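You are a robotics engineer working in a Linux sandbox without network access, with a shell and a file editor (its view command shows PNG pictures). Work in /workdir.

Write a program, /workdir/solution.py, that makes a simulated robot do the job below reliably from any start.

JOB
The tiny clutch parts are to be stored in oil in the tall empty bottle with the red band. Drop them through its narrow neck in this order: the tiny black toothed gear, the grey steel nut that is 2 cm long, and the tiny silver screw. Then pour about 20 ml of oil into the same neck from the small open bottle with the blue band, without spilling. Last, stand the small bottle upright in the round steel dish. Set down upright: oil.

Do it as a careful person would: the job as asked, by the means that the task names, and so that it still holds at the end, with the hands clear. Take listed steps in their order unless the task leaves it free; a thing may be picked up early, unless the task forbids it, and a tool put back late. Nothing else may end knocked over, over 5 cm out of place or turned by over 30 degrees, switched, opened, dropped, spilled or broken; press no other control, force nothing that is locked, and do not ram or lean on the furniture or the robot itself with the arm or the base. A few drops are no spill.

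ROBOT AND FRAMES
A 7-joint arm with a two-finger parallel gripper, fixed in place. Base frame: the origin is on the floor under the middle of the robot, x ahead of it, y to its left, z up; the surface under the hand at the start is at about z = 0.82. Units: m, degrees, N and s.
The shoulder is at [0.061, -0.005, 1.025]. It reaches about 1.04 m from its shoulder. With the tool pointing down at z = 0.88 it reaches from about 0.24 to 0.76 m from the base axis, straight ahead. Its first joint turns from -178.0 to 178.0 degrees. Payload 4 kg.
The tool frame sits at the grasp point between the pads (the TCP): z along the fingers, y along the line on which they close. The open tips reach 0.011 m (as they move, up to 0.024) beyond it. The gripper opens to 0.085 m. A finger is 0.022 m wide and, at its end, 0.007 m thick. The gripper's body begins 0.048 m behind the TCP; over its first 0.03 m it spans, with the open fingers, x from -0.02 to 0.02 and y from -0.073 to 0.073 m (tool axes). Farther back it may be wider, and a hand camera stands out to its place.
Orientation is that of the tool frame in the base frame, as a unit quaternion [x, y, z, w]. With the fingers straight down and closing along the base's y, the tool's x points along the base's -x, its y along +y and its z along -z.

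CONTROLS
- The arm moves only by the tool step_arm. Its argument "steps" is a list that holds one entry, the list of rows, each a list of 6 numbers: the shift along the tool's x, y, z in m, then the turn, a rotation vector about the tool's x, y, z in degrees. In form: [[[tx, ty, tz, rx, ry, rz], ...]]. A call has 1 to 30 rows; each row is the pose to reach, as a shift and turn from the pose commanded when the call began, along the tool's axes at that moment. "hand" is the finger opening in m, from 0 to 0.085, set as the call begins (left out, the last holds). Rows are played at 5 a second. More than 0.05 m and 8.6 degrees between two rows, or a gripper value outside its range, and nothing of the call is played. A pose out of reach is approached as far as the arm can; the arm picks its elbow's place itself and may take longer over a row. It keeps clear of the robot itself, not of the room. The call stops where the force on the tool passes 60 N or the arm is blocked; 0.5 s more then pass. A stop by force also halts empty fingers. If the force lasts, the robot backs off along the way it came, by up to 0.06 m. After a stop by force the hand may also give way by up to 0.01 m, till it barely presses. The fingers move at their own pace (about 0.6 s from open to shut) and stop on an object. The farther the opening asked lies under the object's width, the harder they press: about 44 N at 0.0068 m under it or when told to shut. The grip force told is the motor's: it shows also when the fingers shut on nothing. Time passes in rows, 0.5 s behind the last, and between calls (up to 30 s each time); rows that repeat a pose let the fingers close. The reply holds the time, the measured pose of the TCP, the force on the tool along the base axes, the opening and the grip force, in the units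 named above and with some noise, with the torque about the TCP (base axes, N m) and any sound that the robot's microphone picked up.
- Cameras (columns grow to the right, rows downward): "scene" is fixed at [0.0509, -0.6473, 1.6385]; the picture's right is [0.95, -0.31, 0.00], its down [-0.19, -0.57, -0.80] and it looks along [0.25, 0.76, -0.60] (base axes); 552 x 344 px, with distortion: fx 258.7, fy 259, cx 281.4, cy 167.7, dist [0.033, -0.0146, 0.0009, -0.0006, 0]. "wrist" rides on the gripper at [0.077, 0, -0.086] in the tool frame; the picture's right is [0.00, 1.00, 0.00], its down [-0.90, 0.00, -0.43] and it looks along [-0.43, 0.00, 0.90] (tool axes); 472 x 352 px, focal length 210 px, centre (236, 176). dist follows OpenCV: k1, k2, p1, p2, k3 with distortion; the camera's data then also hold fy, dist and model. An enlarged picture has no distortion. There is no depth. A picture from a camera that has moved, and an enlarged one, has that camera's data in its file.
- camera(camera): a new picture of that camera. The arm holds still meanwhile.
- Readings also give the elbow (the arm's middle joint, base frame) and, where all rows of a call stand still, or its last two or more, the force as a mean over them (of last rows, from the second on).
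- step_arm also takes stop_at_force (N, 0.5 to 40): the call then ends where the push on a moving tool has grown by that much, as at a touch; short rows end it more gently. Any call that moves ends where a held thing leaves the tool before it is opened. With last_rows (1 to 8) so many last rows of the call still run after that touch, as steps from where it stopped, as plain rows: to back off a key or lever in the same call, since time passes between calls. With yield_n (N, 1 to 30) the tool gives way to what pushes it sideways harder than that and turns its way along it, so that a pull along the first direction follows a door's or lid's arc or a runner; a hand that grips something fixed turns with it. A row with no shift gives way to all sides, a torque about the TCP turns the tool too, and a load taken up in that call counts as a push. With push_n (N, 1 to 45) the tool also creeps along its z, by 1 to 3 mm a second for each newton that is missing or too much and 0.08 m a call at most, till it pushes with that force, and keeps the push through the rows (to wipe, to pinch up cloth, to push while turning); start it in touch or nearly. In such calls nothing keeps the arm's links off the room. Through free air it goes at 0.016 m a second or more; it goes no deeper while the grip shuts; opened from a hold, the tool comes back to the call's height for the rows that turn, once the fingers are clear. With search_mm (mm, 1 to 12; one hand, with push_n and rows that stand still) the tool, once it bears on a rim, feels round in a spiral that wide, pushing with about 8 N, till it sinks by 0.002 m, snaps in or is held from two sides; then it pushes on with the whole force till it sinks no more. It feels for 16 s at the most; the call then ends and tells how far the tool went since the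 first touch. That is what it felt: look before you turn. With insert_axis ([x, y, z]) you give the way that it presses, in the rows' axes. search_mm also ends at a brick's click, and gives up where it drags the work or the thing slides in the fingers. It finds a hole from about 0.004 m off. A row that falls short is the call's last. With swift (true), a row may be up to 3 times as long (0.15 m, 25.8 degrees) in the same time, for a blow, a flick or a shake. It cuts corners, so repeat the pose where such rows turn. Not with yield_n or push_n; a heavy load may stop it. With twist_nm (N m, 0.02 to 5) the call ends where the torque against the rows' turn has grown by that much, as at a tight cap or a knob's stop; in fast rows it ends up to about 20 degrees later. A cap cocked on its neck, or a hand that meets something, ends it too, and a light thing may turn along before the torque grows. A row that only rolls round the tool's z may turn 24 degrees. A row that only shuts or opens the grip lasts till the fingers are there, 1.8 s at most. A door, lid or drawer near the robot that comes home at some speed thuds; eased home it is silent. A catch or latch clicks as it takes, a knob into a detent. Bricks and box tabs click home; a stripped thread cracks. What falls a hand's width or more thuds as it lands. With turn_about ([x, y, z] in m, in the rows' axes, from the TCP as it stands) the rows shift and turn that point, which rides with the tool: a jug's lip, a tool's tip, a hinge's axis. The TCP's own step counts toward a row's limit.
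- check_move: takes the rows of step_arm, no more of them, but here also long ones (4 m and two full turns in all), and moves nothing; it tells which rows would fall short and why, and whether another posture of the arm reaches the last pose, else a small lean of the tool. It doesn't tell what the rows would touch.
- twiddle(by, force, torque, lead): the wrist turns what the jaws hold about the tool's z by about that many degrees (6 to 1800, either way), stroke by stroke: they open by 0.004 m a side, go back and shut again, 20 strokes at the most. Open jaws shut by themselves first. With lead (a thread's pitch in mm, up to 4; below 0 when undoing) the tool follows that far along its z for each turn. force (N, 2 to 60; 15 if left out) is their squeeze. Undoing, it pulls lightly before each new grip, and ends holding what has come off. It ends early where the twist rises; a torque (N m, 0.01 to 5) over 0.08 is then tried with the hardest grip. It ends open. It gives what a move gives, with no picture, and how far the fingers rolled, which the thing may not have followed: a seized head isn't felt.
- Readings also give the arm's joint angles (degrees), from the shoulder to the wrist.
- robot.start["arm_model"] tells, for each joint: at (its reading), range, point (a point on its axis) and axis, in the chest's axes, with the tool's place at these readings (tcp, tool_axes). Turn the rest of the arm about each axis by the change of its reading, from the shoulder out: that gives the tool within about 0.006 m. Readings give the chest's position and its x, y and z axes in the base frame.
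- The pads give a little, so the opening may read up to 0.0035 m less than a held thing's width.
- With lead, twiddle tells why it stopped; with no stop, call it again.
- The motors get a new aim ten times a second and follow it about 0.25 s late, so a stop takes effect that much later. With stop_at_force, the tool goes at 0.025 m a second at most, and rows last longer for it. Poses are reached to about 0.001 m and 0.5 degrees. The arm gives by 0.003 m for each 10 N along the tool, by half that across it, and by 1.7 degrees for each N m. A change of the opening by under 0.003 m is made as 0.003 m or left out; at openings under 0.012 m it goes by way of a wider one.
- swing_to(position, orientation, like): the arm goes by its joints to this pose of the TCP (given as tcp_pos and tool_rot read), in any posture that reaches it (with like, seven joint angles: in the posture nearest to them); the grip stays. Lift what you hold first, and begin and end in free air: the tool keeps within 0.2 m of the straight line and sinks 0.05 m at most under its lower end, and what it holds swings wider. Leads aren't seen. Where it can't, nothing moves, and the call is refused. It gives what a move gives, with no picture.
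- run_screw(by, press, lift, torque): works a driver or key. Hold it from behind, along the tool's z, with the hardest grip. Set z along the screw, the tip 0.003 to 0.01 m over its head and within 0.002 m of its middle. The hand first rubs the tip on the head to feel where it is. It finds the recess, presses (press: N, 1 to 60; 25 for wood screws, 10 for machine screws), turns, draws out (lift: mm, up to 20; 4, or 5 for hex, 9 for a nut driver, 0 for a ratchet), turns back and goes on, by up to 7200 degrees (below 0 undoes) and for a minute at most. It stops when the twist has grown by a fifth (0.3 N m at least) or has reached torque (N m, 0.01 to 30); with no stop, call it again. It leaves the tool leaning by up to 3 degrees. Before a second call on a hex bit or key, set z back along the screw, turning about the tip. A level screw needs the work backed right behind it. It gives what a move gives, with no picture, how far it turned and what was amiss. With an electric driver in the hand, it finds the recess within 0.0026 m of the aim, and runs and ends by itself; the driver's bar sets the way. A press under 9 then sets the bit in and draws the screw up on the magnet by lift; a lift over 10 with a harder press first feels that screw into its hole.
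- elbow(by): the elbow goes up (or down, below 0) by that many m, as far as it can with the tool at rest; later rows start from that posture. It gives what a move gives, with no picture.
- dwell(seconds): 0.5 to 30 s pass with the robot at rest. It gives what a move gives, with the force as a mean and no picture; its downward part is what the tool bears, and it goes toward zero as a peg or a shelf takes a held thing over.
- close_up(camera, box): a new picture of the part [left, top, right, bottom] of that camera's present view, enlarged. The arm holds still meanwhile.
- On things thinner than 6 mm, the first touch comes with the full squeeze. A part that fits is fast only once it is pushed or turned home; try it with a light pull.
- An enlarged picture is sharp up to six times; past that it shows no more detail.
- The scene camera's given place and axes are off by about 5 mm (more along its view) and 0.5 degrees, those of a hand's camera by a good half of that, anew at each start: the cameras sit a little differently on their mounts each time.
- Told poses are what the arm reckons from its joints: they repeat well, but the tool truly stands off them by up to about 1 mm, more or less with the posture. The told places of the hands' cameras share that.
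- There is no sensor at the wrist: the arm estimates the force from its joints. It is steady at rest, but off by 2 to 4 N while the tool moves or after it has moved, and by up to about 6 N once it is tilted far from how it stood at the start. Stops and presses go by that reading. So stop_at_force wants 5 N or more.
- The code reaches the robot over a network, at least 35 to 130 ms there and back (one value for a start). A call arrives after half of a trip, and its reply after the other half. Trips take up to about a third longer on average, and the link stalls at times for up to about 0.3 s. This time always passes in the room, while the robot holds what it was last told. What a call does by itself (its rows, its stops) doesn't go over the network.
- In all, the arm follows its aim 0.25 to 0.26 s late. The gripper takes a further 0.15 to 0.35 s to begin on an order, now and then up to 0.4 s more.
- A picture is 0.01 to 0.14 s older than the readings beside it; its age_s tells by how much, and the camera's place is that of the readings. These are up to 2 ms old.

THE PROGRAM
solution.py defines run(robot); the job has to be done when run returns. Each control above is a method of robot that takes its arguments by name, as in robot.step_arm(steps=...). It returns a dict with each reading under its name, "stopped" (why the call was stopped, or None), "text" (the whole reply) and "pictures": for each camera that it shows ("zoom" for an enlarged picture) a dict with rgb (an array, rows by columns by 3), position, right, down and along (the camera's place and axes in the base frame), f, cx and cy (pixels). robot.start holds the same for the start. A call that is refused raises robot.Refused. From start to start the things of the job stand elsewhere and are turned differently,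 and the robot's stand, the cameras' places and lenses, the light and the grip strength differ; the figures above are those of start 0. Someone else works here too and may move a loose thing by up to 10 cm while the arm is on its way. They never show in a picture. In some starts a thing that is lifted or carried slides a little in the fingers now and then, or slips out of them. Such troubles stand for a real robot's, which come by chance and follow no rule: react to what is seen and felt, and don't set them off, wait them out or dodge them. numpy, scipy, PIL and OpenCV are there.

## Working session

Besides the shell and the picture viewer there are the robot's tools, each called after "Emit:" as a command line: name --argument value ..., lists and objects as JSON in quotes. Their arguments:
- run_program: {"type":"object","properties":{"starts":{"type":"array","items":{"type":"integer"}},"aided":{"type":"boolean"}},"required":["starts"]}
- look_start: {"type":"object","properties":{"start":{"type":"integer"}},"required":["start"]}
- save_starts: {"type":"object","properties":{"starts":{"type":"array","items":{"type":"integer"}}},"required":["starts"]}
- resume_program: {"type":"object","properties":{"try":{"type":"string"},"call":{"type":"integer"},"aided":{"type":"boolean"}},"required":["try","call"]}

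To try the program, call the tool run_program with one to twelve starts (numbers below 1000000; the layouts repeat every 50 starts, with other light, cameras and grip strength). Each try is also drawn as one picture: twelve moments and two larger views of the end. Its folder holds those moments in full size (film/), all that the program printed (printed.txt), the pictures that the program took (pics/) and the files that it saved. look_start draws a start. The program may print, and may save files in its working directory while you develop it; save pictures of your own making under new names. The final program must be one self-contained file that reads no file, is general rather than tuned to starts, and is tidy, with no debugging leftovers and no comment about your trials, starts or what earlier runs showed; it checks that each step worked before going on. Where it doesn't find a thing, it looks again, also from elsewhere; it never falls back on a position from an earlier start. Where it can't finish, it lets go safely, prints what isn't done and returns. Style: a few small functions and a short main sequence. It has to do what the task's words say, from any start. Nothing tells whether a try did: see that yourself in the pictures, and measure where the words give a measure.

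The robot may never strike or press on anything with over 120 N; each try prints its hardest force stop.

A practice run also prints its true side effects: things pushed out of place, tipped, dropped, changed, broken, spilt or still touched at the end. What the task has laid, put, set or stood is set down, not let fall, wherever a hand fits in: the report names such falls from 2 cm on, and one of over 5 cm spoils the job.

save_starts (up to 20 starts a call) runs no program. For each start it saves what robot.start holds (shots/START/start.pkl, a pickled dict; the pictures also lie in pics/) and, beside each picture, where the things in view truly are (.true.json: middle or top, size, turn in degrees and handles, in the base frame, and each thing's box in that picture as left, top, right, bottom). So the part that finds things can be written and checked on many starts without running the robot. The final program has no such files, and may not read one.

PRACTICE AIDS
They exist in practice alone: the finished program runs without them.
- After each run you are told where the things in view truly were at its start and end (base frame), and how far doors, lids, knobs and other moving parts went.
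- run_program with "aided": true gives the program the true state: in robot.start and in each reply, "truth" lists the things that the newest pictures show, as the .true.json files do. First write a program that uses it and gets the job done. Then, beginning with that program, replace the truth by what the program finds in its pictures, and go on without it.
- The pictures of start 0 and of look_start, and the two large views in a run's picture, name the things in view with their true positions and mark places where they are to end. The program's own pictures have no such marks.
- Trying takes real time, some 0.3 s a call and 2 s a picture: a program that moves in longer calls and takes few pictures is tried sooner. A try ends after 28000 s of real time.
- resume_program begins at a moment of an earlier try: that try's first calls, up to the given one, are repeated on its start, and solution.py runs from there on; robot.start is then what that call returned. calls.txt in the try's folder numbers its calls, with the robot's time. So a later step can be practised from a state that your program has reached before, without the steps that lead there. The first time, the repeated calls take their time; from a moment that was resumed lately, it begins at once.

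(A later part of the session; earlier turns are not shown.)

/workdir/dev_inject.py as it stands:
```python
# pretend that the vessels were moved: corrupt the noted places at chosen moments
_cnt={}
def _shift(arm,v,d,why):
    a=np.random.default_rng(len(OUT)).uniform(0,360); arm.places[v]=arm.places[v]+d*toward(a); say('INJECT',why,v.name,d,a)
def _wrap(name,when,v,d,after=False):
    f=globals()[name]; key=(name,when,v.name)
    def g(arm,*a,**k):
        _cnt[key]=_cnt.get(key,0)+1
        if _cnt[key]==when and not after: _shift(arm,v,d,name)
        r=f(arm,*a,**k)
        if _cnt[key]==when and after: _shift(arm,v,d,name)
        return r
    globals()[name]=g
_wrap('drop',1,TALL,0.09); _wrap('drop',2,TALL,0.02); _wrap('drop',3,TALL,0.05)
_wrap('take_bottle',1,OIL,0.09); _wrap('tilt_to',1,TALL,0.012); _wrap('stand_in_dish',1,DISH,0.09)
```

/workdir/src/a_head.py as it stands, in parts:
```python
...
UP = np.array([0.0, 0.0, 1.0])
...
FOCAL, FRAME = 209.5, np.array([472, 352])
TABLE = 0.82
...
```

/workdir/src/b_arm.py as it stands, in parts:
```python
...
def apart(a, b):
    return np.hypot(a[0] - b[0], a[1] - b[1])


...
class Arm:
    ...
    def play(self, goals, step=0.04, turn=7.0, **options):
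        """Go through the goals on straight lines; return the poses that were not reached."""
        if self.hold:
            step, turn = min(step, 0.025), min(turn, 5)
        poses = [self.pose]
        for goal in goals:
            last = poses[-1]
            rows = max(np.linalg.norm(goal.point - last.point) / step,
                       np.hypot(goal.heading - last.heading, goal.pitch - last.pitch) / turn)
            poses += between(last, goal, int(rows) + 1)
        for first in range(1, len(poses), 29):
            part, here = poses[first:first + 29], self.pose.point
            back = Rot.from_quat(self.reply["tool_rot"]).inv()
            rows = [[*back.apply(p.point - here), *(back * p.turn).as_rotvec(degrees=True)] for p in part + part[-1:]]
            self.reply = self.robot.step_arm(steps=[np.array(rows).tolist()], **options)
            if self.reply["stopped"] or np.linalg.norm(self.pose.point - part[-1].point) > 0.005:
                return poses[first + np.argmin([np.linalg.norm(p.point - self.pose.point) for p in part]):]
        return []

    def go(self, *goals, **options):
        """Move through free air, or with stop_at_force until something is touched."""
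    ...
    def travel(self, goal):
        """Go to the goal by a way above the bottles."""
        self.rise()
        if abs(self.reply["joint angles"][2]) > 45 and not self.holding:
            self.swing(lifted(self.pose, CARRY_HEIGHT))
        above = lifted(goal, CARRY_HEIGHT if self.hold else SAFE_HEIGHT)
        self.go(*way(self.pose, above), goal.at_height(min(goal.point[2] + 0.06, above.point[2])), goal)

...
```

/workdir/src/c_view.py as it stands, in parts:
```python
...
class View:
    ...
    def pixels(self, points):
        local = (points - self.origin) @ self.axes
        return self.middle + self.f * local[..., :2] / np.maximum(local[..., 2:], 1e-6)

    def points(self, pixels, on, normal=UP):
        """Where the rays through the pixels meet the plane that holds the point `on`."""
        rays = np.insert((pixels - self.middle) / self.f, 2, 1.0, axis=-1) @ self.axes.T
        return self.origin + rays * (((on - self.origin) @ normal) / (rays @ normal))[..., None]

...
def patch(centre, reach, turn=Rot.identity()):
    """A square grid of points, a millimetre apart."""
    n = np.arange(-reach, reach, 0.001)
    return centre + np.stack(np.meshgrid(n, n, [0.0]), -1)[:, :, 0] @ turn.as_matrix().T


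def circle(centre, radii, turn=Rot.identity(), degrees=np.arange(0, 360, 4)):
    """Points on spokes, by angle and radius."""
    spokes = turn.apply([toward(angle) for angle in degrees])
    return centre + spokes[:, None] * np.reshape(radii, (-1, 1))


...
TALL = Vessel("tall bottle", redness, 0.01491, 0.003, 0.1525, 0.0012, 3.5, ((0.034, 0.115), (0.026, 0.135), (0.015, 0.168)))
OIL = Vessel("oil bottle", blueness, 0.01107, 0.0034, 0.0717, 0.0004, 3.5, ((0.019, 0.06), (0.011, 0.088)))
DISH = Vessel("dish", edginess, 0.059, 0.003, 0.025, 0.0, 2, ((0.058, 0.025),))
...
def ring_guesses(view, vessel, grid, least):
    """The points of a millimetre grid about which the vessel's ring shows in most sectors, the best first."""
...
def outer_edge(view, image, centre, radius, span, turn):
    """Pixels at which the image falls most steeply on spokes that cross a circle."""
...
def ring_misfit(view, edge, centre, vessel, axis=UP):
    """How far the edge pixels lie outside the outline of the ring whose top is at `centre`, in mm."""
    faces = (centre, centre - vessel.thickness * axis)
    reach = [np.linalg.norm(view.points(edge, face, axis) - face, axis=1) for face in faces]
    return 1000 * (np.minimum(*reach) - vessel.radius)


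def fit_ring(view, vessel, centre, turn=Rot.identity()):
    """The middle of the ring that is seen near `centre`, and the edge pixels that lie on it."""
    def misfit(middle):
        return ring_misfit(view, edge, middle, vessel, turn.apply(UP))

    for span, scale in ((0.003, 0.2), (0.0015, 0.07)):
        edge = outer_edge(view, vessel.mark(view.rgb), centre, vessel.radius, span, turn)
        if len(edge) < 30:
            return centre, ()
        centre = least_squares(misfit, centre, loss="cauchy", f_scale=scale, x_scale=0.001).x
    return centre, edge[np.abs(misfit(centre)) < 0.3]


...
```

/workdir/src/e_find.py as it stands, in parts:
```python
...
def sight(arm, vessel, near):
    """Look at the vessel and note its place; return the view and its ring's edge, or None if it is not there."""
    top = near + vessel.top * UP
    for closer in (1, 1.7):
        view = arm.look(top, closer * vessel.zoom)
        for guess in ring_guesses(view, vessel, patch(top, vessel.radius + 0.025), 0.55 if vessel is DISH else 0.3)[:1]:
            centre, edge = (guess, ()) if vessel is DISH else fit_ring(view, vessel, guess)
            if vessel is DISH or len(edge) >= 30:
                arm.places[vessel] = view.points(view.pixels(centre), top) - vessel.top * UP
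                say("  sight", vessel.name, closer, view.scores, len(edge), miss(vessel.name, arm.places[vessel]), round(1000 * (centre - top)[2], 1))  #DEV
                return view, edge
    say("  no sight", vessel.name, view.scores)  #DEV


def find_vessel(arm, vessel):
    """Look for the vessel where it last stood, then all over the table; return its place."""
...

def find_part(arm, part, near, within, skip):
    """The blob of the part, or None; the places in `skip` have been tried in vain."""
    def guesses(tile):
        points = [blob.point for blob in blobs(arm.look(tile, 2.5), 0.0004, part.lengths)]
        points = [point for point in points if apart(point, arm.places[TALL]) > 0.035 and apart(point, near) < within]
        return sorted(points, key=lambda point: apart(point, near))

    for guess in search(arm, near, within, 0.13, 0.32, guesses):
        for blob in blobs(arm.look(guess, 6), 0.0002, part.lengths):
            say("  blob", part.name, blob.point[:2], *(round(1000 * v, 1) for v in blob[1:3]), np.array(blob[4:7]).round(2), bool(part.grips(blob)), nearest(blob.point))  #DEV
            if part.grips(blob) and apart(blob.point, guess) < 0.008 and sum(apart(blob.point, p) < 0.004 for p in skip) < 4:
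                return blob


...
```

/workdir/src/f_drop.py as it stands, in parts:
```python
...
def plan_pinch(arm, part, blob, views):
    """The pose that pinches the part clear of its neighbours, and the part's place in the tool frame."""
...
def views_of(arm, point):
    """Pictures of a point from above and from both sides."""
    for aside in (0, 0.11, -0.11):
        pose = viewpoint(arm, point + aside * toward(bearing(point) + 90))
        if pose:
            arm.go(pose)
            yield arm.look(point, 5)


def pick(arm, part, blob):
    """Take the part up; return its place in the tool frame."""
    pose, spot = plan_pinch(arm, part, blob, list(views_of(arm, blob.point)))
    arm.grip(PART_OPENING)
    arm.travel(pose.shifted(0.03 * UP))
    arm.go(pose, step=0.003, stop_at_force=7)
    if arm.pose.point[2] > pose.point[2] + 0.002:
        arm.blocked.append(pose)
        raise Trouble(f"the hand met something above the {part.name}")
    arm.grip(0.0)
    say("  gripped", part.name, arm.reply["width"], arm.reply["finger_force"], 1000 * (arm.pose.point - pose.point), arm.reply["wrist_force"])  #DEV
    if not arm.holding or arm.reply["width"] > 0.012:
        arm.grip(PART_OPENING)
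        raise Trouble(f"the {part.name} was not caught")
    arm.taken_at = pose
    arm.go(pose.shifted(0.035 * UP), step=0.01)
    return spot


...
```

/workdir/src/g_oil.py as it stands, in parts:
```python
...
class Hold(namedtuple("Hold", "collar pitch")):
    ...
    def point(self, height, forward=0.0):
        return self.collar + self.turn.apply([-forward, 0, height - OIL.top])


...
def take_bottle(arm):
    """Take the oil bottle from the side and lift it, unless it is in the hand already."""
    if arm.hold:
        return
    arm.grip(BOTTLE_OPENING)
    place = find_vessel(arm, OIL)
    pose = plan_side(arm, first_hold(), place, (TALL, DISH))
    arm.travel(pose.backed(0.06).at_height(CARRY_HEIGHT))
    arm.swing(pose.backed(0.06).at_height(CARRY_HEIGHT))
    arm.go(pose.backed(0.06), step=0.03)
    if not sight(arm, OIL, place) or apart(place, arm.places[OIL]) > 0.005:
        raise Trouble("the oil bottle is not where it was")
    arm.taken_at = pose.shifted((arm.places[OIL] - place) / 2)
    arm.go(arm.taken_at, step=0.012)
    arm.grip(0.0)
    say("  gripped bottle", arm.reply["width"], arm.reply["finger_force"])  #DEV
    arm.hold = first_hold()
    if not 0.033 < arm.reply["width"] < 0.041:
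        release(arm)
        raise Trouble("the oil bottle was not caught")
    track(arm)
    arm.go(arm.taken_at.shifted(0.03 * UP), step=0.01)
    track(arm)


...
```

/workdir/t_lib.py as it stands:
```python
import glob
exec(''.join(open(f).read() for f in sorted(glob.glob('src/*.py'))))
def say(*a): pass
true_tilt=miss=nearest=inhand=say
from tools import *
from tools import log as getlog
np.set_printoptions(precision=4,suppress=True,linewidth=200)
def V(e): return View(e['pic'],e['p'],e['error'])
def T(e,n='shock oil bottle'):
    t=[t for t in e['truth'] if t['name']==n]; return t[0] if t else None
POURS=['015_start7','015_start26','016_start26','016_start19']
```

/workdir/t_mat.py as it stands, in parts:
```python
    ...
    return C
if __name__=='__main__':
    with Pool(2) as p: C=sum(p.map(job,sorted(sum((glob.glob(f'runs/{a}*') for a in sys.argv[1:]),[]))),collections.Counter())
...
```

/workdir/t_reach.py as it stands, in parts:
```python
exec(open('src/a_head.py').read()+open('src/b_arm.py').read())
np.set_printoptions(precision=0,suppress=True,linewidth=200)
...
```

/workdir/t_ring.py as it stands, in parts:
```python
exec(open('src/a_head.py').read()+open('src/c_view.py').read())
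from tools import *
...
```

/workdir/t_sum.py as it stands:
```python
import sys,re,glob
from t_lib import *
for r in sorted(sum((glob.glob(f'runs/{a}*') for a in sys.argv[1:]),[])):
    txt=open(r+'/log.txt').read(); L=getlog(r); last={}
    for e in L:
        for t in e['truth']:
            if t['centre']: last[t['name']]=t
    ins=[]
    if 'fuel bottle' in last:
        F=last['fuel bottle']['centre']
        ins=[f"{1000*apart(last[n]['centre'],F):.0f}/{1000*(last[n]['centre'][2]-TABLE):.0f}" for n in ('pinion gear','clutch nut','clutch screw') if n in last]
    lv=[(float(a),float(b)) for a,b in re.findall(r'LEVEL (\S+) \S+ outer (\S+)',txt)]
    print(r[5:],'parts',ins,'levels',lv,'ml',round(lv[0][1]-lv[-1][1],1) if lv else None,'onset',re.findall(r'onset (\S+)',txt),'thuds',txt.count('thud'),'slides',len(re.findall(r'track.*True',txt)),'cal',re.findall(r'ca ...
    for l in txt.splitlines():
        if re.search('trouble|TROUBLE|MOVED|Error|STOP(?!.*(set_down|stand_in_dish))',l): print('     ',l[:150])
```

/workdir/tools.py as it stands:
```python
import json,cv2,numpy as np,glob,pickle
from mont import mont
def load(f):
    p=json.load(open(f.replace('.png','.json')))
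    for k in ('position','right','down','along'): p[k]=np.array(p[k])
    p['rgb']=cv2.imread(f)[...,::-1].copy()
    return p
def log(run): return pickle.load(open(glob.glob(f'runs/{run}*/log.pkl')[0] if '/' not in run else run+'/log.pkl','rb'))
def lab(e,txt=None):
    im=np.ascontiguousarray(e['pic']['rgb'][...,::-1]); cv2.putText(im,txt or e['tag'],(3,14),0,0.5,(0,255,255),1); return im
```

Emit:
run_program --starts '[28,78,7,0]' --aided true

```text
start 28: the program ran to its end; ended at 386 s after 328 calls; force stops 0; side effects: none; picture: runs/027_start28/film.png
truly, at the start (base frame, m): fuel bottle middle [0.403, -0.119, 0.904], turned 55.0 degrees; shock oil bottle middle [0.496, 0.15, 0.864], turned -20.0 degrees; steel parts dish middle [0.547, -0.102, 0.832], turned 26.0 degrees
truly, at the end (base frame, m): fuel bottle middle [0.403, -0.12, 0.904], turned 55.0 degrees; shock oil bottle middle [0.548, -0.102, 0.868], turned -51.0 degrees; steel parts dish middle [0.547, -0.102, 0.832], turned 26.0 degrees; nitro engine middle [0.702, -0.087, 0.865], turned -110.0 degrees; clutch shoe middle [0.667, 0.096, 0.822], turned -51.0 degrees; clutch shoe middle [0.669, 0.122, 0.822], turned -54.0 degrees; rear foam wheel middle [0.759, 0.054, 0.85], turned -57.0 degrees; clutch bell middle [0.722, 0.108, 0.833], turned -90.0 degrees; flywheel middle [0.695, 0.146, 0.826], turned -54.0 degrees; exhaust coupler middle [0.681, 0.183, 0.833], turned -90.0 degrees; exhaust coupler middle [0.668, 0.2, 0.833], turned -90.0 degrees; exhaust coupler middle [0.655, 0.215, 0.833], turned -90.0 degrees; battery box lid middle [0.718, 0.21, 0.86], turned -57.0 degrees; front foam wheel middle [0.616, 0.273, 0.85], turned -57.0 degrees
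truly, parts that move: rear belt pulley turns from 0 (shut) to 360 (open) degrees: 1.9 at the start, 1.9 to 1.9 on the way, 1.9 at the end; front belt pulley turns from 0 (shut) to 360 (open) degrees: 1.4 at the start, 1.4 to 1.4 on the way, 1.4 at the end; rear left suspension arm turns from 0 (shut) to 4 (open) degrees: -0 at the start, -0 to -0 on the way, -0 at the end; front left suspension arm turns from 0 (shut) to 4 (open) degrees: -0 at the start, -0 to -0 on the way, -0 at the end; tank lid turns from 0 (shut) to 85 (open) degrees: -0 at the start, -0 to -0 on the way, -0 at the end; bench scale tare button slides from 0 (shut) to 2 (open) mm: -0 at the start, -0 to -0 on the way, -0 at the end; front left steering knuckle turns from -18 (shut) to 18 (open) degrees: -0 at the start, -0 to -0 on the way, -0 at the end; front left tie rod turns from -20 (shut) to 20 (open) degrees: 0 at the start, 0 to 0 on the way, 0 at the end

start 78: the program ran to its end; ended at 438 s after 360 calls; force stops 0; side effects: none; picture: runs/027_start78/film.png
truly, at the start (base frame, m): fuel bottle middle [0.403, -0.119, 0.904], turned 55.0 degrees; clutch nut middle [0.669, 0.154, 0.83], turned -80.0 degrees; shock oil bottle middle [0.496, 0.15, 0.864], turned -20.0 degrees; steel parts dish middle [0.547, -0.102, 0.832], turned 26.0 degrees
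truly, at the end (base frame, m): fuel bottle middle [0.403, -0.119, 0.904], turned 55.0 degrees; shock oil bottle middle [0.52, -0.166, 0.868], turned -99.0 degrees; steel parts dish middle [0.521, -0.166, 0.832], turned 29.0 degrees; nitro engine middle [0.702, -0.087, 0.865], turned -110.0 degrees; clutch shoe middle [0.667, 0.096, 0.822], turned -51.0 degrees; clutch shoe middle [0.669, 0.122, 0.822], turned -54.0 degrees; rear foam wheel middle [0.759, 0.054, 0.85], turned -57.0 degrees; clutch bell middle [0.722, 0.108, 0.833], turned -90.0 degrees; flywheel middle [0.695, 0.146, 0.826], turned -54.0 degrees
truly, parts that move: rear belt pulley turns from 0 (shut) to 360 (open) degrees: 1.9 at the start, 1.9 to 1.9 on the way, 1.9 at the end; front left steering knuckle turns from -18 (shut) to 18 (open) degrees: -0 at the start, -0 to -0 on the way, -0 at the end; front belt pulley turns from 0 (shut) to 360 (open) degrees: 1.4 at the start, 1.4 to 1.4 on the way, 1.4 at the end; front left tie rod turns from -20 (shut) to 20 (open) degrees: 0 at the start, 0 to 0 on the way, 0 at the end; front left suspension arm turns from 0 (shut) to 4 (open) degrees: -0 at the start, -0 to -0 on the way, -0 at the end; rear left suspension arm turns from 0 (shut) to 4 (open) degrees: -0 at the start, -0 to -0 on the way, -0 at the end; bench scale tare button slides from 0 (shut) to 2 (open) mm: -0 at the start, -0 to -0 on the way, -0 at the end; sanding arm turns from 0 (shut) to 18 (open) degrees: -0 at the start, -0 to -0 on the way, -0 at the end

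start 7: the program ran to its end; ended at 380 s after 302 calls; force stops 0; side effects: none; picture: runs/027_start7/film.png
truly, at the start (base frame, m): fuel bottle middle [0.379, -0.131, 0.904], turned 176.0 degrees; shock oil bottle middle [0.466, -0.111, 0.864], turned 80.0 degrees; steel parts dish middle [0.547, -0.218, 0.832], turned 107.0 degrees
truly, at the end (base frame, m): fuel bottle middle [0.379, -0.13, 0.904], turned 176.0 degrees; shock oil bottle middle [0.548, -0.216, 0.868], turned 120.0 degrees; steel parts dish middle [0.547, -0.218, 0.832], turned 107.0 degrees; nitro engine middle [0.702, -0.187, 0.865], turned -110.0 degrees; clutch shoe middle [0.667, -0.004, 0.822], turned -51.0 degrees; thrust ring middle [0.692, -0.016, 0.821], turned -90.0 degrees; cup washer middle [0.683, 0.001, 0.821], turned -90.0 degrees; clutch shoe middle [0.67, 0.022, 0.822], turned -54.0 degrees; rear foam wheel middle [0.759, -0.046, 0.85], turned -57.0 degrees; clutch bell middle [0.722, 0.008, 0.833], turned -90.0 degrees; flywheel middle [0.695, 0.046, 0.826], turned -54.0 degrees; exhaust coupler middle [0.681, 0.083, 0.833], turned -90.0 degrees; exhaust coupler middle [0.667, 0.1, 0.833], turned -90.0 degrees; exhaust coupler middle [0.655, 0.115, 0.833], turned -90.0 degrees; battery box lid middle [0.717, 0.11, 0.86], turned -57.0 degrees; front foam wheel middle [0.616, 0.173, 0.85], turned -57.0 degrees
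truly, parts that move: front belt pulley turns from 0 (shut) to 360 (open) degrees: 1.4 at the start, 1.4 to 1.4 on the way, 1.4 at the end; front left suspension arm turns from 0 (shut) to 4 (open) degrees: -0 at the start, -0 to -0 on the way, -0 at the end; rear belt pulley turns from 0 (shut) to 360 (open) degrees: 1.9 at the start, 1.9 to 1.9 on the way, 1.9 at the end; tank lid turns from 0 (shut) to 85 (open) degrees: -0 at the start, -0 to -0 on the way, -0 at the end; rear left suspension arm turns from 0 (shut) to 4 (open) degrees: -0 at the start, -0 to -0 on the way, -0 at the end; front left steering knuckle turns from -18 (shut) to 18 (open) degrees: -0 at the start, -0 to -0 on the way, -0 at the end; front left tie rod turns from -20 (shut) to 20 (open) degrees: 0 at the start, 0 to 0 on the way, 0 at the end; front right suspension arm turns from 0 (shut) to 4 (open) degrees: -0 at the start, -0 to -0 on the way, -0 at the end

start 0: the program ran to its end; ended at 457 s after 355 calls; force stops 0; side effects: none; picture: runs/027_start0/film.png
truly, at the start (base frame, m): fuel bottle middle [0.377, -0.053, 0.904], turned -76.0 degrees; shock oil bottle middle [0.348, 0.44, 0.864], turned 131.0 degrees; steel parts dish middle [0.549, -0.203, 0.832], turned -93.0 degrees; front foam wheel middle [0.616, 0.273, 0.85], turned -57.0 degrees; exhaust coupler middle [0.655, 0.215, 0.833], turned -90.0 degrees; front left suspension arm middle [0.652, 0.289, 0.841], turned to -0.0 degrees (shut 0.0, open 4.0); front belt pulley middle [0.671, 0.237, 0.842], turned to 1.4 degrees (shut 0.0, open 360.0); exhaust coupler middle [0.668, 0.2, 0.833], turned -90.0 degrees; exhaust coupler middle [0.681, 0.183, 0.833], turned -90.0 degrees
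truly, at the end (base frame, m): fuel bottle middle [0.377, -0.053, 0.904], turned -76.0 degrees; shock oil bottle middle [0.55, -0.202, 0.868], turned 47.0 degrees; steel parts dish middle [0.549, -0.203, 0.832], turned -93.0 degrees; nitro engine middle [0.702, -0.087, 0.865], turned -110.0 degrees; bench scale tare button middle [0.694, -0.42, 0.839], slid to -0.0 (shut 0.0, open 0.002); clutch shoe middle [0.667, 0.096, 0.822], turned -51.0 degrees; rear foam wheel middle [0.759, 0.054, 0.85], turned -57.0 degrees; bench scale middle [0.78, -0.365, 0.829], turned -90.0 degrees
truly, parts that move: front left suspension arm turns from 0 (shut) to 4 (open) degrees: -0 at the start, -0 to -0 on the way, -0 at the end; front belt pulley turns from 0 (shut) to 360 (open) degrees: 1.4 at the start, 1.4 to 1.4 on the way, 1.4 at the end; rear belt pulley turns from 0 (shut) to 360 (open) degrees: 1.9 at the start, 1.9 to 1.9 on the way, 1.9 at the end; rear left suspension arm turns from 0 (shut) to 4 (open) degrees: -0 at the start, -0 to -0 on the way, -0 at the end; brake lever turns from 0 (shut) to 25 (open) degrees: -0 at the start, -0 to -0 on the way, -0 at the end; bench scale tare button slides from 0 (shut) to 2 (open) mm: -0 at the start, -0 to -0 on the way, -0 at the end; tank lid turns from 0 (shut) to 85 (open) degrees: -0 at the start, -0 to -0 on the way, -0 at the end; front left steering knuckle turns from -18 (shut) to 18 (open) degrees: -0 at the start, -0 to -0 on the way, -0 at the end
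```

```bash
cd /workdir; python t_sum.py 027; grep -E -A4 "INJECT" runs/027_start78/log.txt | grep -v -E "blob|track" | cut -c1-140; grep -B3 -A8 "MOVED.*dish" runs/027_start78/log.txt | cut -c1-150
```

```text
027_start0 parts ['337/4', '1/14', '22/6'] levels [(46.5, 46.5), (46.5, 46.5), (25.75, 25.75)] ml 20.8 onset ['79'] thuds 4 slides 2 cal ['0.1212 6'] end 355 457.3
        STOP 91 play<travel<drop<g<g stopped in row 14: the held thing left the tool; the commanded pose is [0.3541, 0.0344, 1.0628]
        trouble what the fingers held slipped out
      TROUBLE the oil bottle does not stay in the hand as it was taken
        STOP 203 play<let_go<attempt stopped in row 6: the force on the tool changed by as much as was aske [0.3472, 0.4424, 0.8746]
      TROUBLE the tall bottle is not where it was
027_start28 parts ['5/8', '21/8', '12/6'] levels [(40.25, 40.25), (40.5, 40.5), (21.25, 21.25)] ml 19.0 onset ['83'] thuds 3 slides 0 cal ['0.1101 6'] end 328 385.7
        MOVED 161 pinion gear [0.403, -0.121, 0.828] [0.398, -0.122, 0.828]
      TROUBLE the tall bottle is not where it was
027_start7 parts ['1/8', '11/8', '23/8'] levels [(47.25, 47.25), (47.5, 47.5), (27.75, 27.75)] ml 19.5 onset ['79'] thuds 3 slides 0 cal ['0.1297 6'] end 302 379.3
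        MOVED 77 clutch nut [0.669, 0.054, 0.83] [0.607, 0.081, 0.83]
      TROUBLE the tall bottle is not where it was
027_start78 parts ['4/8', '18/8', '19/6'] levels [(49.25, 49.25), (49.25, 49.25), (26.0, 26.0)] ml 23.2 onset ['79'] thuds 4 slides 1 cal ['0.08979 6'] end 360 437.6
        STOP 73 play<travel<drop<g<g stopped in row 7: the held thing left the tool; the commanded pose is  [0.5751, -0.0577, 1.055]
        trouble what the fingers held slipped out
        MOVED 87 pinion gear [0.654, 0.139, 0.824] [0.662, -0.012, 0.824]
        MOVED 107 steel parts dish [0.547, -0.102, 0.832] [0.521, -0.166, 0.832]
      TROUBLE the tall bottle is not where it was
INJECT drop tall bottle 0.09 304.2
  STOP 73 play<travel<drop<g<g stopped in row 7: the held thing left the tool; the commanded pose is  [0.5751, -0.0577, 1.055]
  heard 73 thud
  trouble what the fingers held slipped out
--
INJECT drop tall bottle 0.02 18.02
  MOVED 107 steel parts dish [0.547, -0.102, 0.832] [0.521, -0.166, 0.832]
  sight tall bottle 1 [0.4077] 36 [ 32.  -23.5] 75.3
  sight tall bottle 1 [0.5581 0.3492] 51 [-0.4  0.1] 0.7
  sight tall bottle 1 [0.9166] 86 [-0.4  0.1] 0.4
--
INJECT drop tall bottle 0.05 234.8
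  sight tall bottle 1 [0.8821 0.3275] 63 [-0.   0.2] 0.3
  sight tall bottle 1 [0.9292] 87 [-0.1  0.1] 0.1
  drop 0.0084 clutch nut off neck [ 1.  0. 93.]
  heard 164 thud
--
INJECT take_bottle oil bottle 0.09 246.3
  no sight oil bottle []
  sight oil bottle 1 [1.0079] 90 [-0.1 -0.1] 1.2
  side 0.1623 -55
  sight oil bottle 1 [1.0078 0.3264] 90 [-0.4  0.3] 0
--
INJECT tilt_to tall bottle 0.012 137.1
  sight tall bottle 1 [0.9905] 85 [-0.1  0.5] 0.2
TROUBLE the tall bottle is not where it was
--
INJECT stand_in_dish dish 0.09 229.5
  sight dish 1 [0.7887] 0 [-0.7  1.3] 0
  side 0.03409 -95
  side 0.03409 -95
  pinch -1.354e-14 90 0 0.0066 0.06706
  gripped gear 0.0088 31.3 [0.6324 0.5434 0.5   ] [-0.2, -1.5, 1.7]
INJECT drop tall bottle 0.02 18.02
  MOVED 107 steel parts dish [0.547, -0.102, 0.832] [0.521, -0.166, 0.832]
  sight tall bottle 1 [0.4077] 36 [ 32.  -23.5] 75.3
  sight tall bottle 1 [0.5581 0.3492] 51 [-0.4  0.1] 0.7
  sight tall bottle 1 [0.9166] 86 [-0.4  0.1] 0.4
  drop 0.0088 pinion gear off neck [ 0.  0. 89.]
  heard 115 thud
STEP drop in the nut 181.5
  blob nut [0.6921 0.0841] 11.3 11 [2.15 0.   0.4 ] False thrust ring 0.1
  blob nut [0.7024 0.1218] 16.4 1.4 [ 1. nan  1.] False clutch bell 23.9
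```

```bash
cd /workdir && sed -n '/STEP drop in the gear/,/STEP drop in the nut/p' runs/027_start0/log.txt | cut -c1-160; sed -n '/onset/,/STEP stand/p' runs/027_start78/log.txt | grep -v blue | cut -c1-130 | awk 'NR<3 || /True|LEVEL/ || NR%4==0'; python - <<'E'
from t_lib import *
L=getlog('runs/027_start0')
for e in L:
    t=T(e,'pinion gear')
    if t: print(e['n'],e['tag'][:20],t['centre'],t['tilt'])
E
```

```text
STEP drop in the gear 77.6
  blob gear [ 0.2514 -0.0407] 8.3 7.8 [1.71 0.01 0.5 ] False fuel bottle 126.2
  blob gear [ 0.219  -0.1591] 9.8 7.7 [2.07 0.01 0.53] False fuel bottle 190.3
  blob gear [ 0.5962 -0.1787] 12.3 2.8 [1.08 0.07 0.99] False steel parts dish 53.1
  blob gear [0.5793 0.1672] 8.7 5.5 [1.63 0.04 1.08] False clutch screw 1.4
  blob gear [0.6535 0.1397] 9.6 8.6 [1.72 0.93 0.22] True pinion gear 0.8
  pinch -10 90 0.006 0.0012 0.2391
  gripped gear 0.0085 44 [-0.5061 -0.2088 -0.4   ] [-0.8, 0.7, -0.8]
INJECT drop tall bottle 0.09 100.8
  STOP 91 play<travel<drop<g<g stopped in row 14: the held thing left the tool; the commanded pose is [0.3541, 0.0344, 1.0628]
  heard 91 thud
  trouble what the fingers held slipped out
  heard 92 thud
STEP drop in the nut 156.5
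  onset 79 91.86
  track 86 [-0.3243  0.0673  0.235 ] [ 23.58    -0.0484 -25.0293] 40 False tilt 80.06 79
  track 76 [-0.3545  0.1202  0.233 ] [ 23.58    -0.0484 -25.0293] 40 False tilt 82.02 81
  track 77 [-0.3415  0.0727  0.3111] [ 23.58    -0.0484 -25.0293] 40 False tilt 85.86 85
  track 74 [-0.3244  0.0115  0.3342] [ 23.58    -0.0484 -25.0293] 40 False tilt 89.97 89
  track 72 [-0.3511  0.05    0.3085] [ 23.58    -0.0484 -25.0293] 40 False tilt 91.95 91
  track 89 [-0.3195 -0.0102  0.2545] [ 23.58    -0.0484 -25.0293] 40 False tilt 81.04 80
LEVEL 26 0.0293 outer 26
STEP stand the oil bottle in the dish 411.1
24 guesses<search<find_ [0.654, 0.139, 0.824] 0
42 guesses<search<find_ [0.654, 0.139, 0.824] 0
74 guesses<search<find_ [0.654, 0.139, 0.824] 0
78 find_part<store_part [0.654, 0.139, 0.824] 0
80 views_of<pick<store_ [0.654, 0.139, 0.824] 0
82 views_of<pick<store_ [0.654, 0.139, 0.824] 0
84 views_of<pick<store_ [0.654, 0.139, 0.824] 0
```

View /workdir/runs/027_start0/film.png

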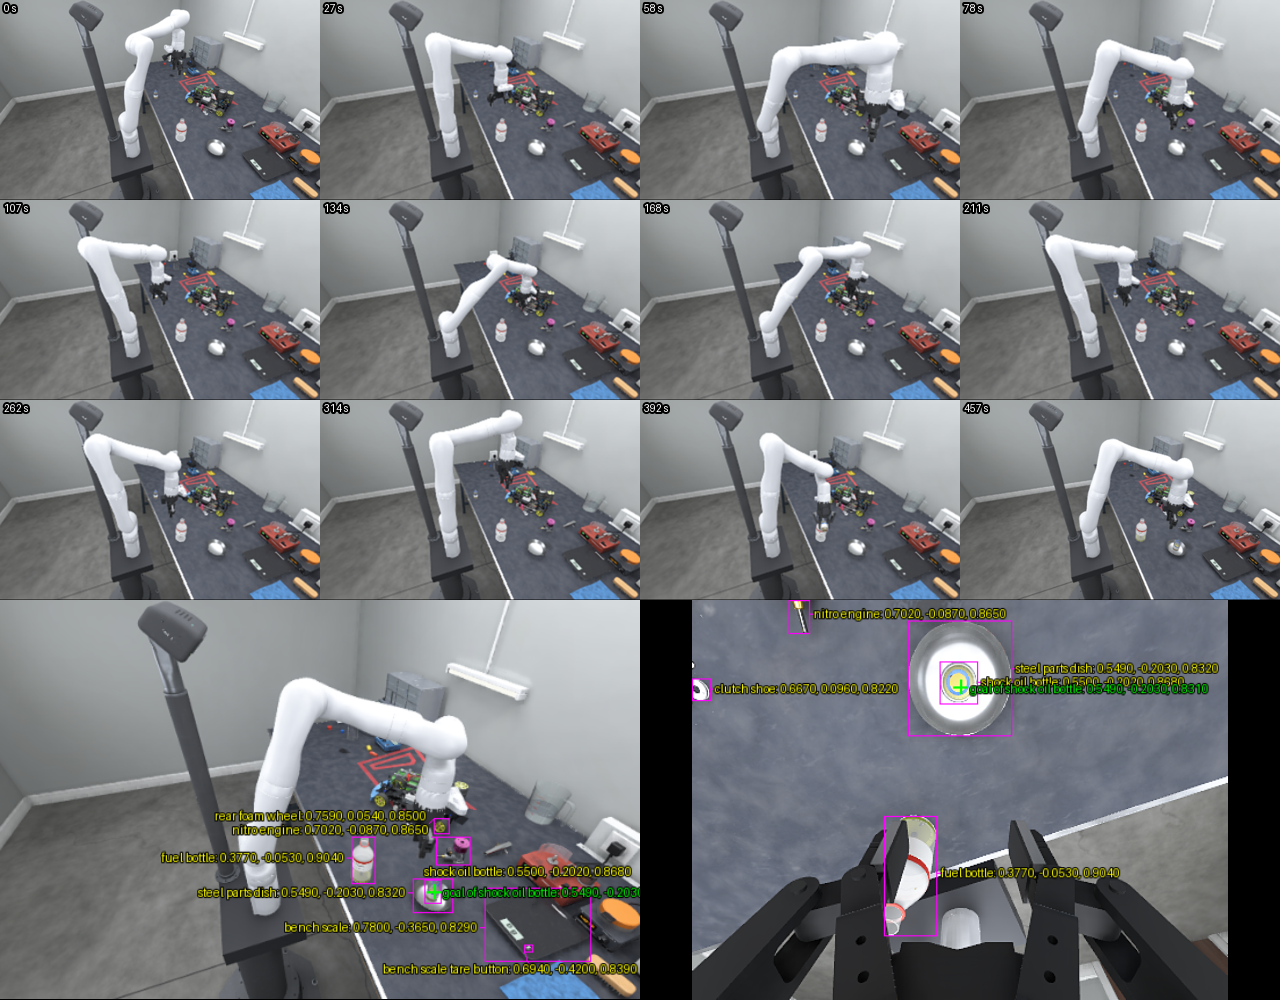

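```bash
cd /workdir && grep -h -E "STOP.*(drop|pick).*left the tool" runs/0{19,20,22,24,27}*/log.txt | cut -c1-60,100-160; grep -h -A6 "slipped out" runs/0{19,20,22,24}*/log.txt | grep -E "MOVED|True" | cut -c1-120; cat exp_fall.py | head -24; grep -h -v -E "^ *$" runs/014_start1{0,9}/log.txt | head -30 | cut -c1-150
```

```text
  STOP 127 play<travel<drop<store_part stopped in row 10: thed pose is [0.513, -0.1415, 1.0584]
  STOP 364 play<rise<travel<drop<store_part stopped in row 6manded pose is  [0.5837, 0.0659, 1.0501]
  STOP 130 play<travel<drop<store_part stopped in row 2: thed pose is  [0.5103, 0.0678, 1.0515]
  STOP 152 play<travel<drop<store_part stopped in row 8: thed pose is  [0.4805, 0.0457, 1.0573]
  STOP 128 play<pick<store_part<attempt stopped in row 3: thed pose is  [0.5795, 0.0669, 0.8638]
  STOP 167 grip<pick<store_part<attempt stopped in row 1: thed pose is  [0.631, 0.1175, 0.8485]
  STOP 91 play<travel<drop<g<g stopped in row 14: the held tis [0.3541, 0.0344, 1.0628]
  STOP 73 play<travel<drop<g<g stopped in row 7: the held ths  [0.5751, -0.0577, 1.055]
  MOVED 129 clutch nut [0.719, 0.105, 0.83] [0.567, -0.109, 0.83]
  blob nut [ 0.5668 -0.1095] 10.6 9.4 [1.33 0.02 1.06] True clutch nut 0.6
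  MOVED 366 clutch screw [0.579, 0.065, 0.822] [0.554, 0.105, 0.822]
  blob screw [0.5553 0.1045] 9.2 6.4 [1.24 0.07 1.02] True clutch screw 1.4
  MOVED 132 clutch screw [0.53, 0.116, 0.822] [0.541, 0.017, 0.822]
  blob screw [0.5423 0.0183] 9.2 6.4 [2.11 0.02 1.02] True clutch screw 1.8
  MOVED 154 clutch screw [0.63, 0.116, 0.822] [0.506, 0.056, 0.822]
  blob screw [0.5047 0.0572] 9.3 6.8 [1.6  0.03 1.05] True clutch screw 1.8
  blob screw [0.5804 0.0666] 8.9 5.8 [1.73 0.04 1.05] True clutch screw 0.7
def st(n): t=TR[n]; return (t['centre'],t['yaw'],t['tilt'])
def views(a,n):
    Q=xy(n); r0=radial(Q)
    a.go(np.r_[Q[:2],1.04]-0.0765*u(r0),facing(r0,90),hand=0.016); snap(a,'near '+n,Q,2.5); Q=xy(n)
    a.go(np.r_[Q[:2],1.04]-0.0765*u(r0)); snap(a,'top '+n,Q,6); say(n,st(n))
def main(robot):
    a=Arm(robot)
    for t in robot.start['truth']: TR[t['name']]=t
    swing(a,[0.5,0.1,1.1],facing(0,90)); snap(a,'parts',[0.6,0.12,0.82],2)
    for y in (0.05,0.2,0.12):
        if 'clutch screw' not in TR or 'pinion gear' not in TR: snap(a,'parts',[0.62,y,0.82],3.5)
    home=xy('clutch screw')
    rng=np.random.default_rng(int(robot.start['pictures']['wrist']['rgb'].sum()))
    for k,(n,az,shift,h) in enumerate((('pinion gear',10,0.006,0.003),('clutch nut',10,0.005,0.0055),('clutch screw',0,0,-0.001))):
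      for rep in range(3):
        views(a,n); Q=xy(n); t=TR[n]
        if rep: 
            shift=0; az=(t['yaw']+90+90)%180-90 if 'screw' in n else (t['yaw']+90)%180-90
            if t['tilt']>45 or 'screw' in n: h=0.0
        G=Q-shift*u(az)+[0,0,0.024+h]
        a.go(np.r_[G[:2],1.0],facing(az,90),hand=0.02 if rep else 0.016); a.go(G+[0,0,0.035],step=0.03); snap(a,'low '+n,Q,5)
        if rep==2: a.go(a.p+[0,0,0.12]); break
        a.go(G+[0,0,0.01],step=0.02)
        r=a.go(G,step=0.003,stop_at_force=8)
swing [ 13.  19.   0.  73.  -0.  88. -13.] [14.0, 18.9, 2.0, 73.5, -0.5, 87.6, -12.1] [0.194, 0.0281, 1.4231] 8.3
pinion gear ([0.654, 0.089, 0.824], -90.0, 0)
  grip 10 0.0087
  held 0.0087 ([0.653, 0.089, 0.873], -90.0, 2)
pinion gear ([0.591, 0.058, 0.824], -58.0, 0)
  grip -58.0 0.0087
  held 0.0087 ([0.59, 0.058, 0.874], -58.0, 0)
pinion gear ([0.568, 0.052, 0.824], 5.0, 0)
clutch nut ([0.669, 0.105, 0.83], -80.0, 0)
  grip 10 0.0084
  held 0.0084 ([0.669, 0.105, 0.881], -80.0, 0)
clutch nut ([0.576, 0.02, 0.83], -65.0, 0)
  grip -65.0 0.0084
  held 0.0084 ([0.576, 0.02, 0.88], -65.0, 0)
clutch nut ([0.606, 0.027, 0.824], -80.0, 100)
clutch screw ([0.58, 0.116, 0.822], -90.0, 12)
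  grip 0 0.0087
  held 0.0087 ([0.58, 0.116, 0.871], -90.0, 12)
clutch screw ([0.598, -0.029, 0.822], -84.0, 61)
  grip 6.0 0.0084
  held 0.0084 ([0.598, -0.028, 0.873], -84.0, 60)
clutch screw ([0.58, -0.045, 0.822], -135.0, 119)
swing [ 13.  19.   0.  73.  -0.  88. -13.] [12.8, 19.0, 0.1, 73.4, 0.0, 87.6, -12.7] [0.195, 0.0248, 1.4229] 8.8
pinion gear ([0.604, 0.089, 0.824], -90.0, 0)
  grip 10 0.0084
  held 0.0084 ([0.604, 0.089, 0.874], -90.0, 1)
pinion gear ([0.544, 0.06, 0.824], -11.0, 0)
  grip -11.0 0.0088
  held 0.0088 ([0.544, 0.06, 0.875], -11.0, 1)
pinion gear ([0.529, 0.059, 0.824], -27.0, 0)
```

```bash
cd /workdir
python - <<'E'
s=open('src/b_arm.py').read()
s=s.replace('''        if self.hold:
            step, turn = min(step, 0.025), min(turn, 5)''','''        if self.holding:
            step, turn = min(step, 0.025), min(turn, 5)''')
open('src/b_arm.py','w').write(s)
s=open('src/e_find.py').read()
s=s.replace("if vessel is DISH or len(edge) >= 30:","if vessel is DISH or len(edge) >= 30 and abs(centre[2] - top[2]) < 0.018:")
s=s.replace('''def find_part(''','''def check_neighbours(arm, point):
    """Look again for the vessels that may have been moved into the hand's way at this point."""
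    for vessel in (TALL, DISH, OIL):
        if 0 < apart(arm.places[vessel], point) < 0.25:
            find_vessel(arm, vessel)


def find_part(''')
open('src/e_find.py','w').write(s)
s=open('src/f_drop.py').read()
s=s.replace('''    pose, spot = plan_pinch(''','''    check_neighbours(arm, blob.point)
    pose, spot = plan_pinch(''')
s=s.replace("            arm.go(pose)\n            yield","            arm.travel(pose)\n            yield")
open('src/f_drop.py','w').write(s)
s=open('src/g_oil.py').read()
s=s.replace('''    place = find_vessel(arm, OIL)
''','''    check_neighbours(arm, arm.places[OIL])
    place = find_vessel(arm, OIL)
''')
open('src/g_oil.py','w').write(s)
E
grep -h "  sight" runs/0{20,22,24,27}*/log.txt | grep -v dish | awk '{v=$NF; if (v<0) v=-v; if (v>8) print}' | cut -c1-100
```

```text
  sight tall bottle 1 [0.8871] 37 [1.1 2.1] -18.6
  sight tall bottle 1 [0.9377] 37 [-0.4  2.5] -18.9
  sight tall bottle 1 [0.9116] 39 [-0.2  1.2] -15.9
  sight tall bottle 1 [0.8973] 39 [-0.4 -0.7] -24.5
  sight tall bottle 1 [0.9053] 40 [-0.1 -1.9] -18.8
  sight tall bottle 1 [0.4787] 39 [ 26.7 -25.3] 76.8
  sight tall bottle 1 [0.4244] 38 [ 27.1 -25.3] 76
  sight tall bottle 1 [0.4077] 36 [ 32.  -23.5] 75.3
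```

```bash
cd /workdir && sed -i 's/abs(centre\[2\] - top\[2\]) < 0.018/abs(centre[2] - top[2]) < 0.015/' src/e_find.py; grep -n -E "sight tall.* -(1[0-9]|2[0-9])\.[0-9]$" runs/0{20,22,24,27}*/log.txt | cut -c1-100; cat > t_badfit.py <<'E'
from t_lib import *
ims=[]
for r in sorted(glob.glob('runs/02[0247]*')):
    for e in getlog(r):
        t=T(e,'fuel bottle')
        if not e['tag'].startswith('sight') or not t: continue
        v=V(e); top=np.r_[t['centre'][:2],TABLE+TALL.top]; p=v.pixels(top)
        if np.abs(p-FRAME/2).max()>90: continue
        for g in ring_guesses(v,TALL,patch(top,0.04),0.3)[:1]:
            c,edge=fit_ring(v,TALL,g)
            if abs(c[2]-top[2])>0.012 and len(edge):
                print(r,e['n'],e['tag'][:30],len(edge),1000*(g-top),1000*(c-top))
                im=e['pic']['rgb'].copy()
                for q in edge: cv2.circle(im,tuple(np.round(q).astype(int)),1,(0,255,0),-1)
                p=p.astype(int); ims.append(cv2.resize(im[max(p[1]-100,0):p[1]+100,p[0]-100:p[0]+100],(330,330)))
if ims: cv2.imwrite('m.png',np.hstack(ims[:4])[...,::-1])
E
python t_badfit.py
```

```text
runs/024_start24/log.txt:44:  sight tall bottle 1 [0.8871] 37 [1.1 2.1] -18.6
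runs/024_start25/log.txt:47:  sight tall bottle 1 [0.9377] 37 [-0.4  2.5] -18.9
runs/024_start29/log.txt:44:  sight tall bottle 1 [0.9116] 39 [-0.2  1.2] -15.9
runs/024_start72/log.txt:8:  sight tall bottle 1 [0.8973] 39 [-0.4 -0.7] -24.5
runs/024_start72/log.txt:57:  sight tall bottle 1 [0.9053] 40 [-0.1 -1.9] -18.8
runs/020_start6 171 sight<find_vessel<pour_oil<att 34 [ 1. -3.  0.] [ -4.278   12.6312 -19.3127]
runs/024_start24 167 sight<find_vessel<pour_oil<att 37 [1. 3. 0.] [ -4.4564 -12.8358 -18.8915]
runs/024_start29 153 sight<find_vessel<pour_oil<att 40 [0. 2. 0.] [  2.6942 -11.9514 -15.8081]
```

View /workdir/m.png

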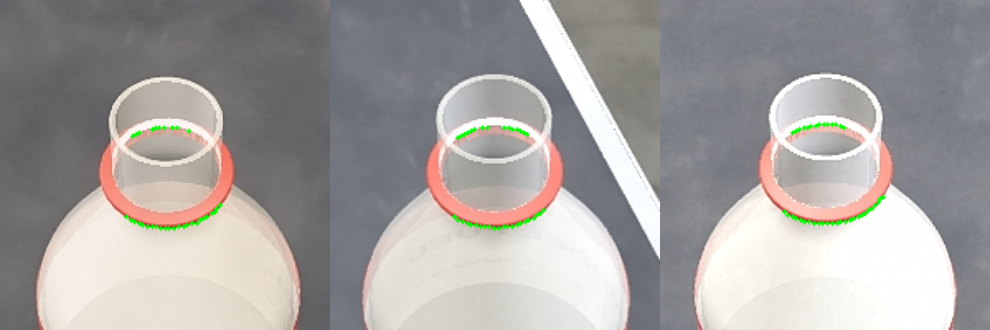

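```bash
cd /workdir && cat > t_fit.py <<'E'
from t_lib import *
import t_lib
from multiprocessing import Pool
src=open('src/c_view.py').read(); VAR={}
for p in ('((0.003, 0.2), (0.0015, 0.07))','((0.003, 0.6), (0.0015, 0.07))','((0.003, 1.0), (0.003, 0.2), (0.0015, 0.07))','((0.004, 1.0), (0.002, 0.2), (0.0015, 0.07))','((0.003, 0.5), (0.002, 0.2), (0.0015, 0.07))'):
    ns=dict(vars(t_lib)); exec(src.replace('((0.003, 0.2), (0.0015, 0.07))',p),ns); VAR[p]=ns['fit_ring']
def job(r):
    out=[]
    for e in getlog(r):
        if not e['tag'].startswith('sight'): continue
        v=V(e)
        for ves,n in ((TALL,'fuel bottle'),(OIL,'shock oil bottle')):
            t=T(e,n)
            if not t or not t['centre'] or t['tilt']>2 or (ves is OIL and t['centre'][2]>0.87): continue
            top=np.r_[t['centre'][:2],t['centre'][2]-t['size'][2]/2+ves.top]
            if np.abs(v.pixels(top)-FRAME/2).max()>60 or e['pic']['f']<700: continue
            for g in ring_guesses(v,ves,patch(top,0.04),0.3)[:1]:
                row=[]
                for f in VAR.values():
                    c,edge=f(v,ves,g); row.append((len(edge),1000*(c[2]-top[2]),1000*apart(v.points(v.pixels(c),top),top)))
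                out.append((r,e['n'],ves.name,bool(np.any(e['error'])),row))
    return out
if __name__=='__main__':
    with Pool(2) as p: R=sum(p.map(job,sorted(glob.glob('runs/02[0247]*'))),[])
    for k,name in enumerate(VAR):
        for ves in ('tall bottle','oil bottle'):
            A=np.array([r[4][k] for r in R if r[2]==ves]); cal=np.array([r[3] for r in R if r[2]==ves])
            print(name,ves,len(A),'lowest edges',np.sort(A[:,0])[:8].astype(int),'bad z',int((np.abs(A[:,1])>10).sum()),'worst xy',np.sort(A[cal,2])[-3:].round(1))
E
time python t_fit.py
```

```text
((0.003, 0.2), (0.0015, 0.07)) tall bottle 551 lowest edges [34 37 40 51 52 52 53 54] bad z 3 worst xy [2.4 2.4 3.2]
((0.003, 0.2), (0.0015, 0.07)) oil bottle 144 lowest edges [90 90 90 90 90 90 90 90] bad z 0 worst xy [1.6 1.7 2.1]
((0.003, 0.6), (0.0015, 0.07)) tall bottle 551 lowest edges [36 54 54 55 56 56 57 58] bad z 1 worst xy [2.4 2.4 3.2]
((0.003, 0.6), (0.0015, 0.07)) oil bottle 144 lowest edges [90 90 90 90 90 90 90 90] bad z 0 worst xy [1.6 1.7 2.1]
((0.003, 1.0), (0.003, 0.2), (0.0015, 0.07)) tall bottle 551 lowest edges [27 31 32 36 36 38 39 40] bad z 10 worst xy [2.5 2.9 3.2]
((0.003, 1.0), (0.003, 0.2), (0.0015, 0.07)) oil bottle 144 lowest edges [90 90 90 90 90 90 90 90] bad z 0 worst xy [1.6 1.7 2.1]
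((0.004, 1.0), (0.002, 0.2), (0.0015, 0.07)) tall bottle 551 lowest edges [30 33 33 35 36 37 39 39] bad z 8 worst xy [2.6 2.9 3.2]
((0.004, 1.0), (0.002, 0.2), (0.0015, 0.07)) oil bottle 144 lowest edges [90 90 90 90 90 90 90 90] bad z 0 worst xy [1.6 1.7 2.1]
((0.003, 0.5), (0.002, 0.2), (0.0015, 0.07)) tall bottle 551 lowest edges [32 37 40 53 54 56 57 57] bad z 3 worst xy [2.4 2.4 3.2]
((0.003, 0.5), (0.002, 0.2), (0.0015, 0.07)) oil bottle 144 lowest edges [90 90 90 90 90 90 90 90] bad z 0 worst xy [1.6 1.7 2.1]
real	0m47.081s
user	1m22.968s
sys	0m1.166s
```

```bash
cd /workdir && cat > t_fit2.py <<'E'
import re
s=open('t_fit.py').read()
a=s.index("src=open"); b=s.index("def job")
s=s[:a]+'''
def make(passes):
    def fit(view, vessel, centre, turn=Rot.identity()):
        def misfit(shift):
            return ring_misfit(view, edge, centre + turn.as_matrix()[:, :len(shift)] @ shift, vessel, turn.apply(UP))
        for span, scale, free in passes:
            edge = outer_edge(view, vessel.mark(view.rgb), centre, vessel.radius, span, turn)
            if len(edge) < 30: return centre, ()
            centre = centre + turn.as_matrix()[:, :free] @ least_squares(misfit, np.zeros(free), loss="cauchy", f_scale=scale, x_scale=0.001).x
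        return centre, edge[np.abs(misfit(np.zeros(3))) < 0.3]
    return fit
VAR={str(p):make(p) for p in ([(.003,.2,3),(.0015,.07,3)],[(.003,.2,2),(.002,.15,3),(.0015,.07,3)],[(.003,.5,2),(.002,.15,3),(.0015,.07,3)],[(.003,.5,2),(.0015,.07,3)],[(.003,.3,2),(.003,.2,3),(.0015,.07,3)])}
'''+s[b:]
exec(s)
E
time python t_fit2.py
```

```text
[(0.003, 0.2, 3), (0.0015, 0.07, 3)] tall bottle 551 lowest edges [34 37 40 51 52 52 53 54] bad z 3 worst xy [2.4 2.4 3.2]
[(0.003, 0.2, 3), (0.0015, 0.07, 3)] oil bottle 144 lowest edges [90 90 90 90 90 90 90 90] bad z 0 worst xy [1.6 1.7 2.1]
[(0.003, 0.2, 2), (0.002, 0.15, 3), (0.0015, 0.07, 3)] tall bottle 551 lowest edges [33 36 39 53 54 56 56 57] bad z 3 worst xy [2.4 2.4 3.2]
[(0.003, 0.2, 2), (0.002, 0.15, 3), (0.0015, 0.07, 3)] oil bottle 144 lowest edges [90 90 90 90 90 90 90 90] bad z 0 worst xy [1.6 1.7 2.1]
[(0.003, 0.5, 2), (0.002, 0.15, 3), (0.0015, 0.07, 3)] tall bottle 551 lowest edges [54 56 57 57 58 58 58 58] bad z 0 worst xy [2.4 2.4 3.2]
[(0.003, 0.5, 2), (0.002, 0.15, 3), (0.0015, 0.07, 3)] oil bottle 144 lowest edges [90 90 90 90 90 90 90 90] bad z 0 worst xy [1.6 1.7 2.1]
[(0.003, 0.5, 2), (0.0015, 0.07, 3)] tall bottle 551 lowest edges [54 56 57 58 58 58 58 58] bad z 0 worst xy [2.4 2.4 3.2]
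[(0.003, 0.5, 2), (0.0015, 0.07, 3)] oil bottle 144 lowest edges [90 90 90 90 90 90 90 90] bad z 0 worst xy [1.6 1.7 2.1]
[(0.003, 0.3, 2), (0.003, 0.2, 3), (0.0015, 0.07, 3)] tall bottle 551 lowest edges [35 35 40 51 53 54 56 57] bad z 3 worst xy [2.4 2.4 3.2]
[(0.003, 0.3, 2), (0.003, 0.2, 3), (0.0015, 0.07, 3)] oil bottle 144 lowest edges [90 90 90 90 90 90 90 90] bad z 0 worst xy [1.6 1.7 2.1]
real	0m51.242s
user	1m28.591s
sys	0m1.230s
```

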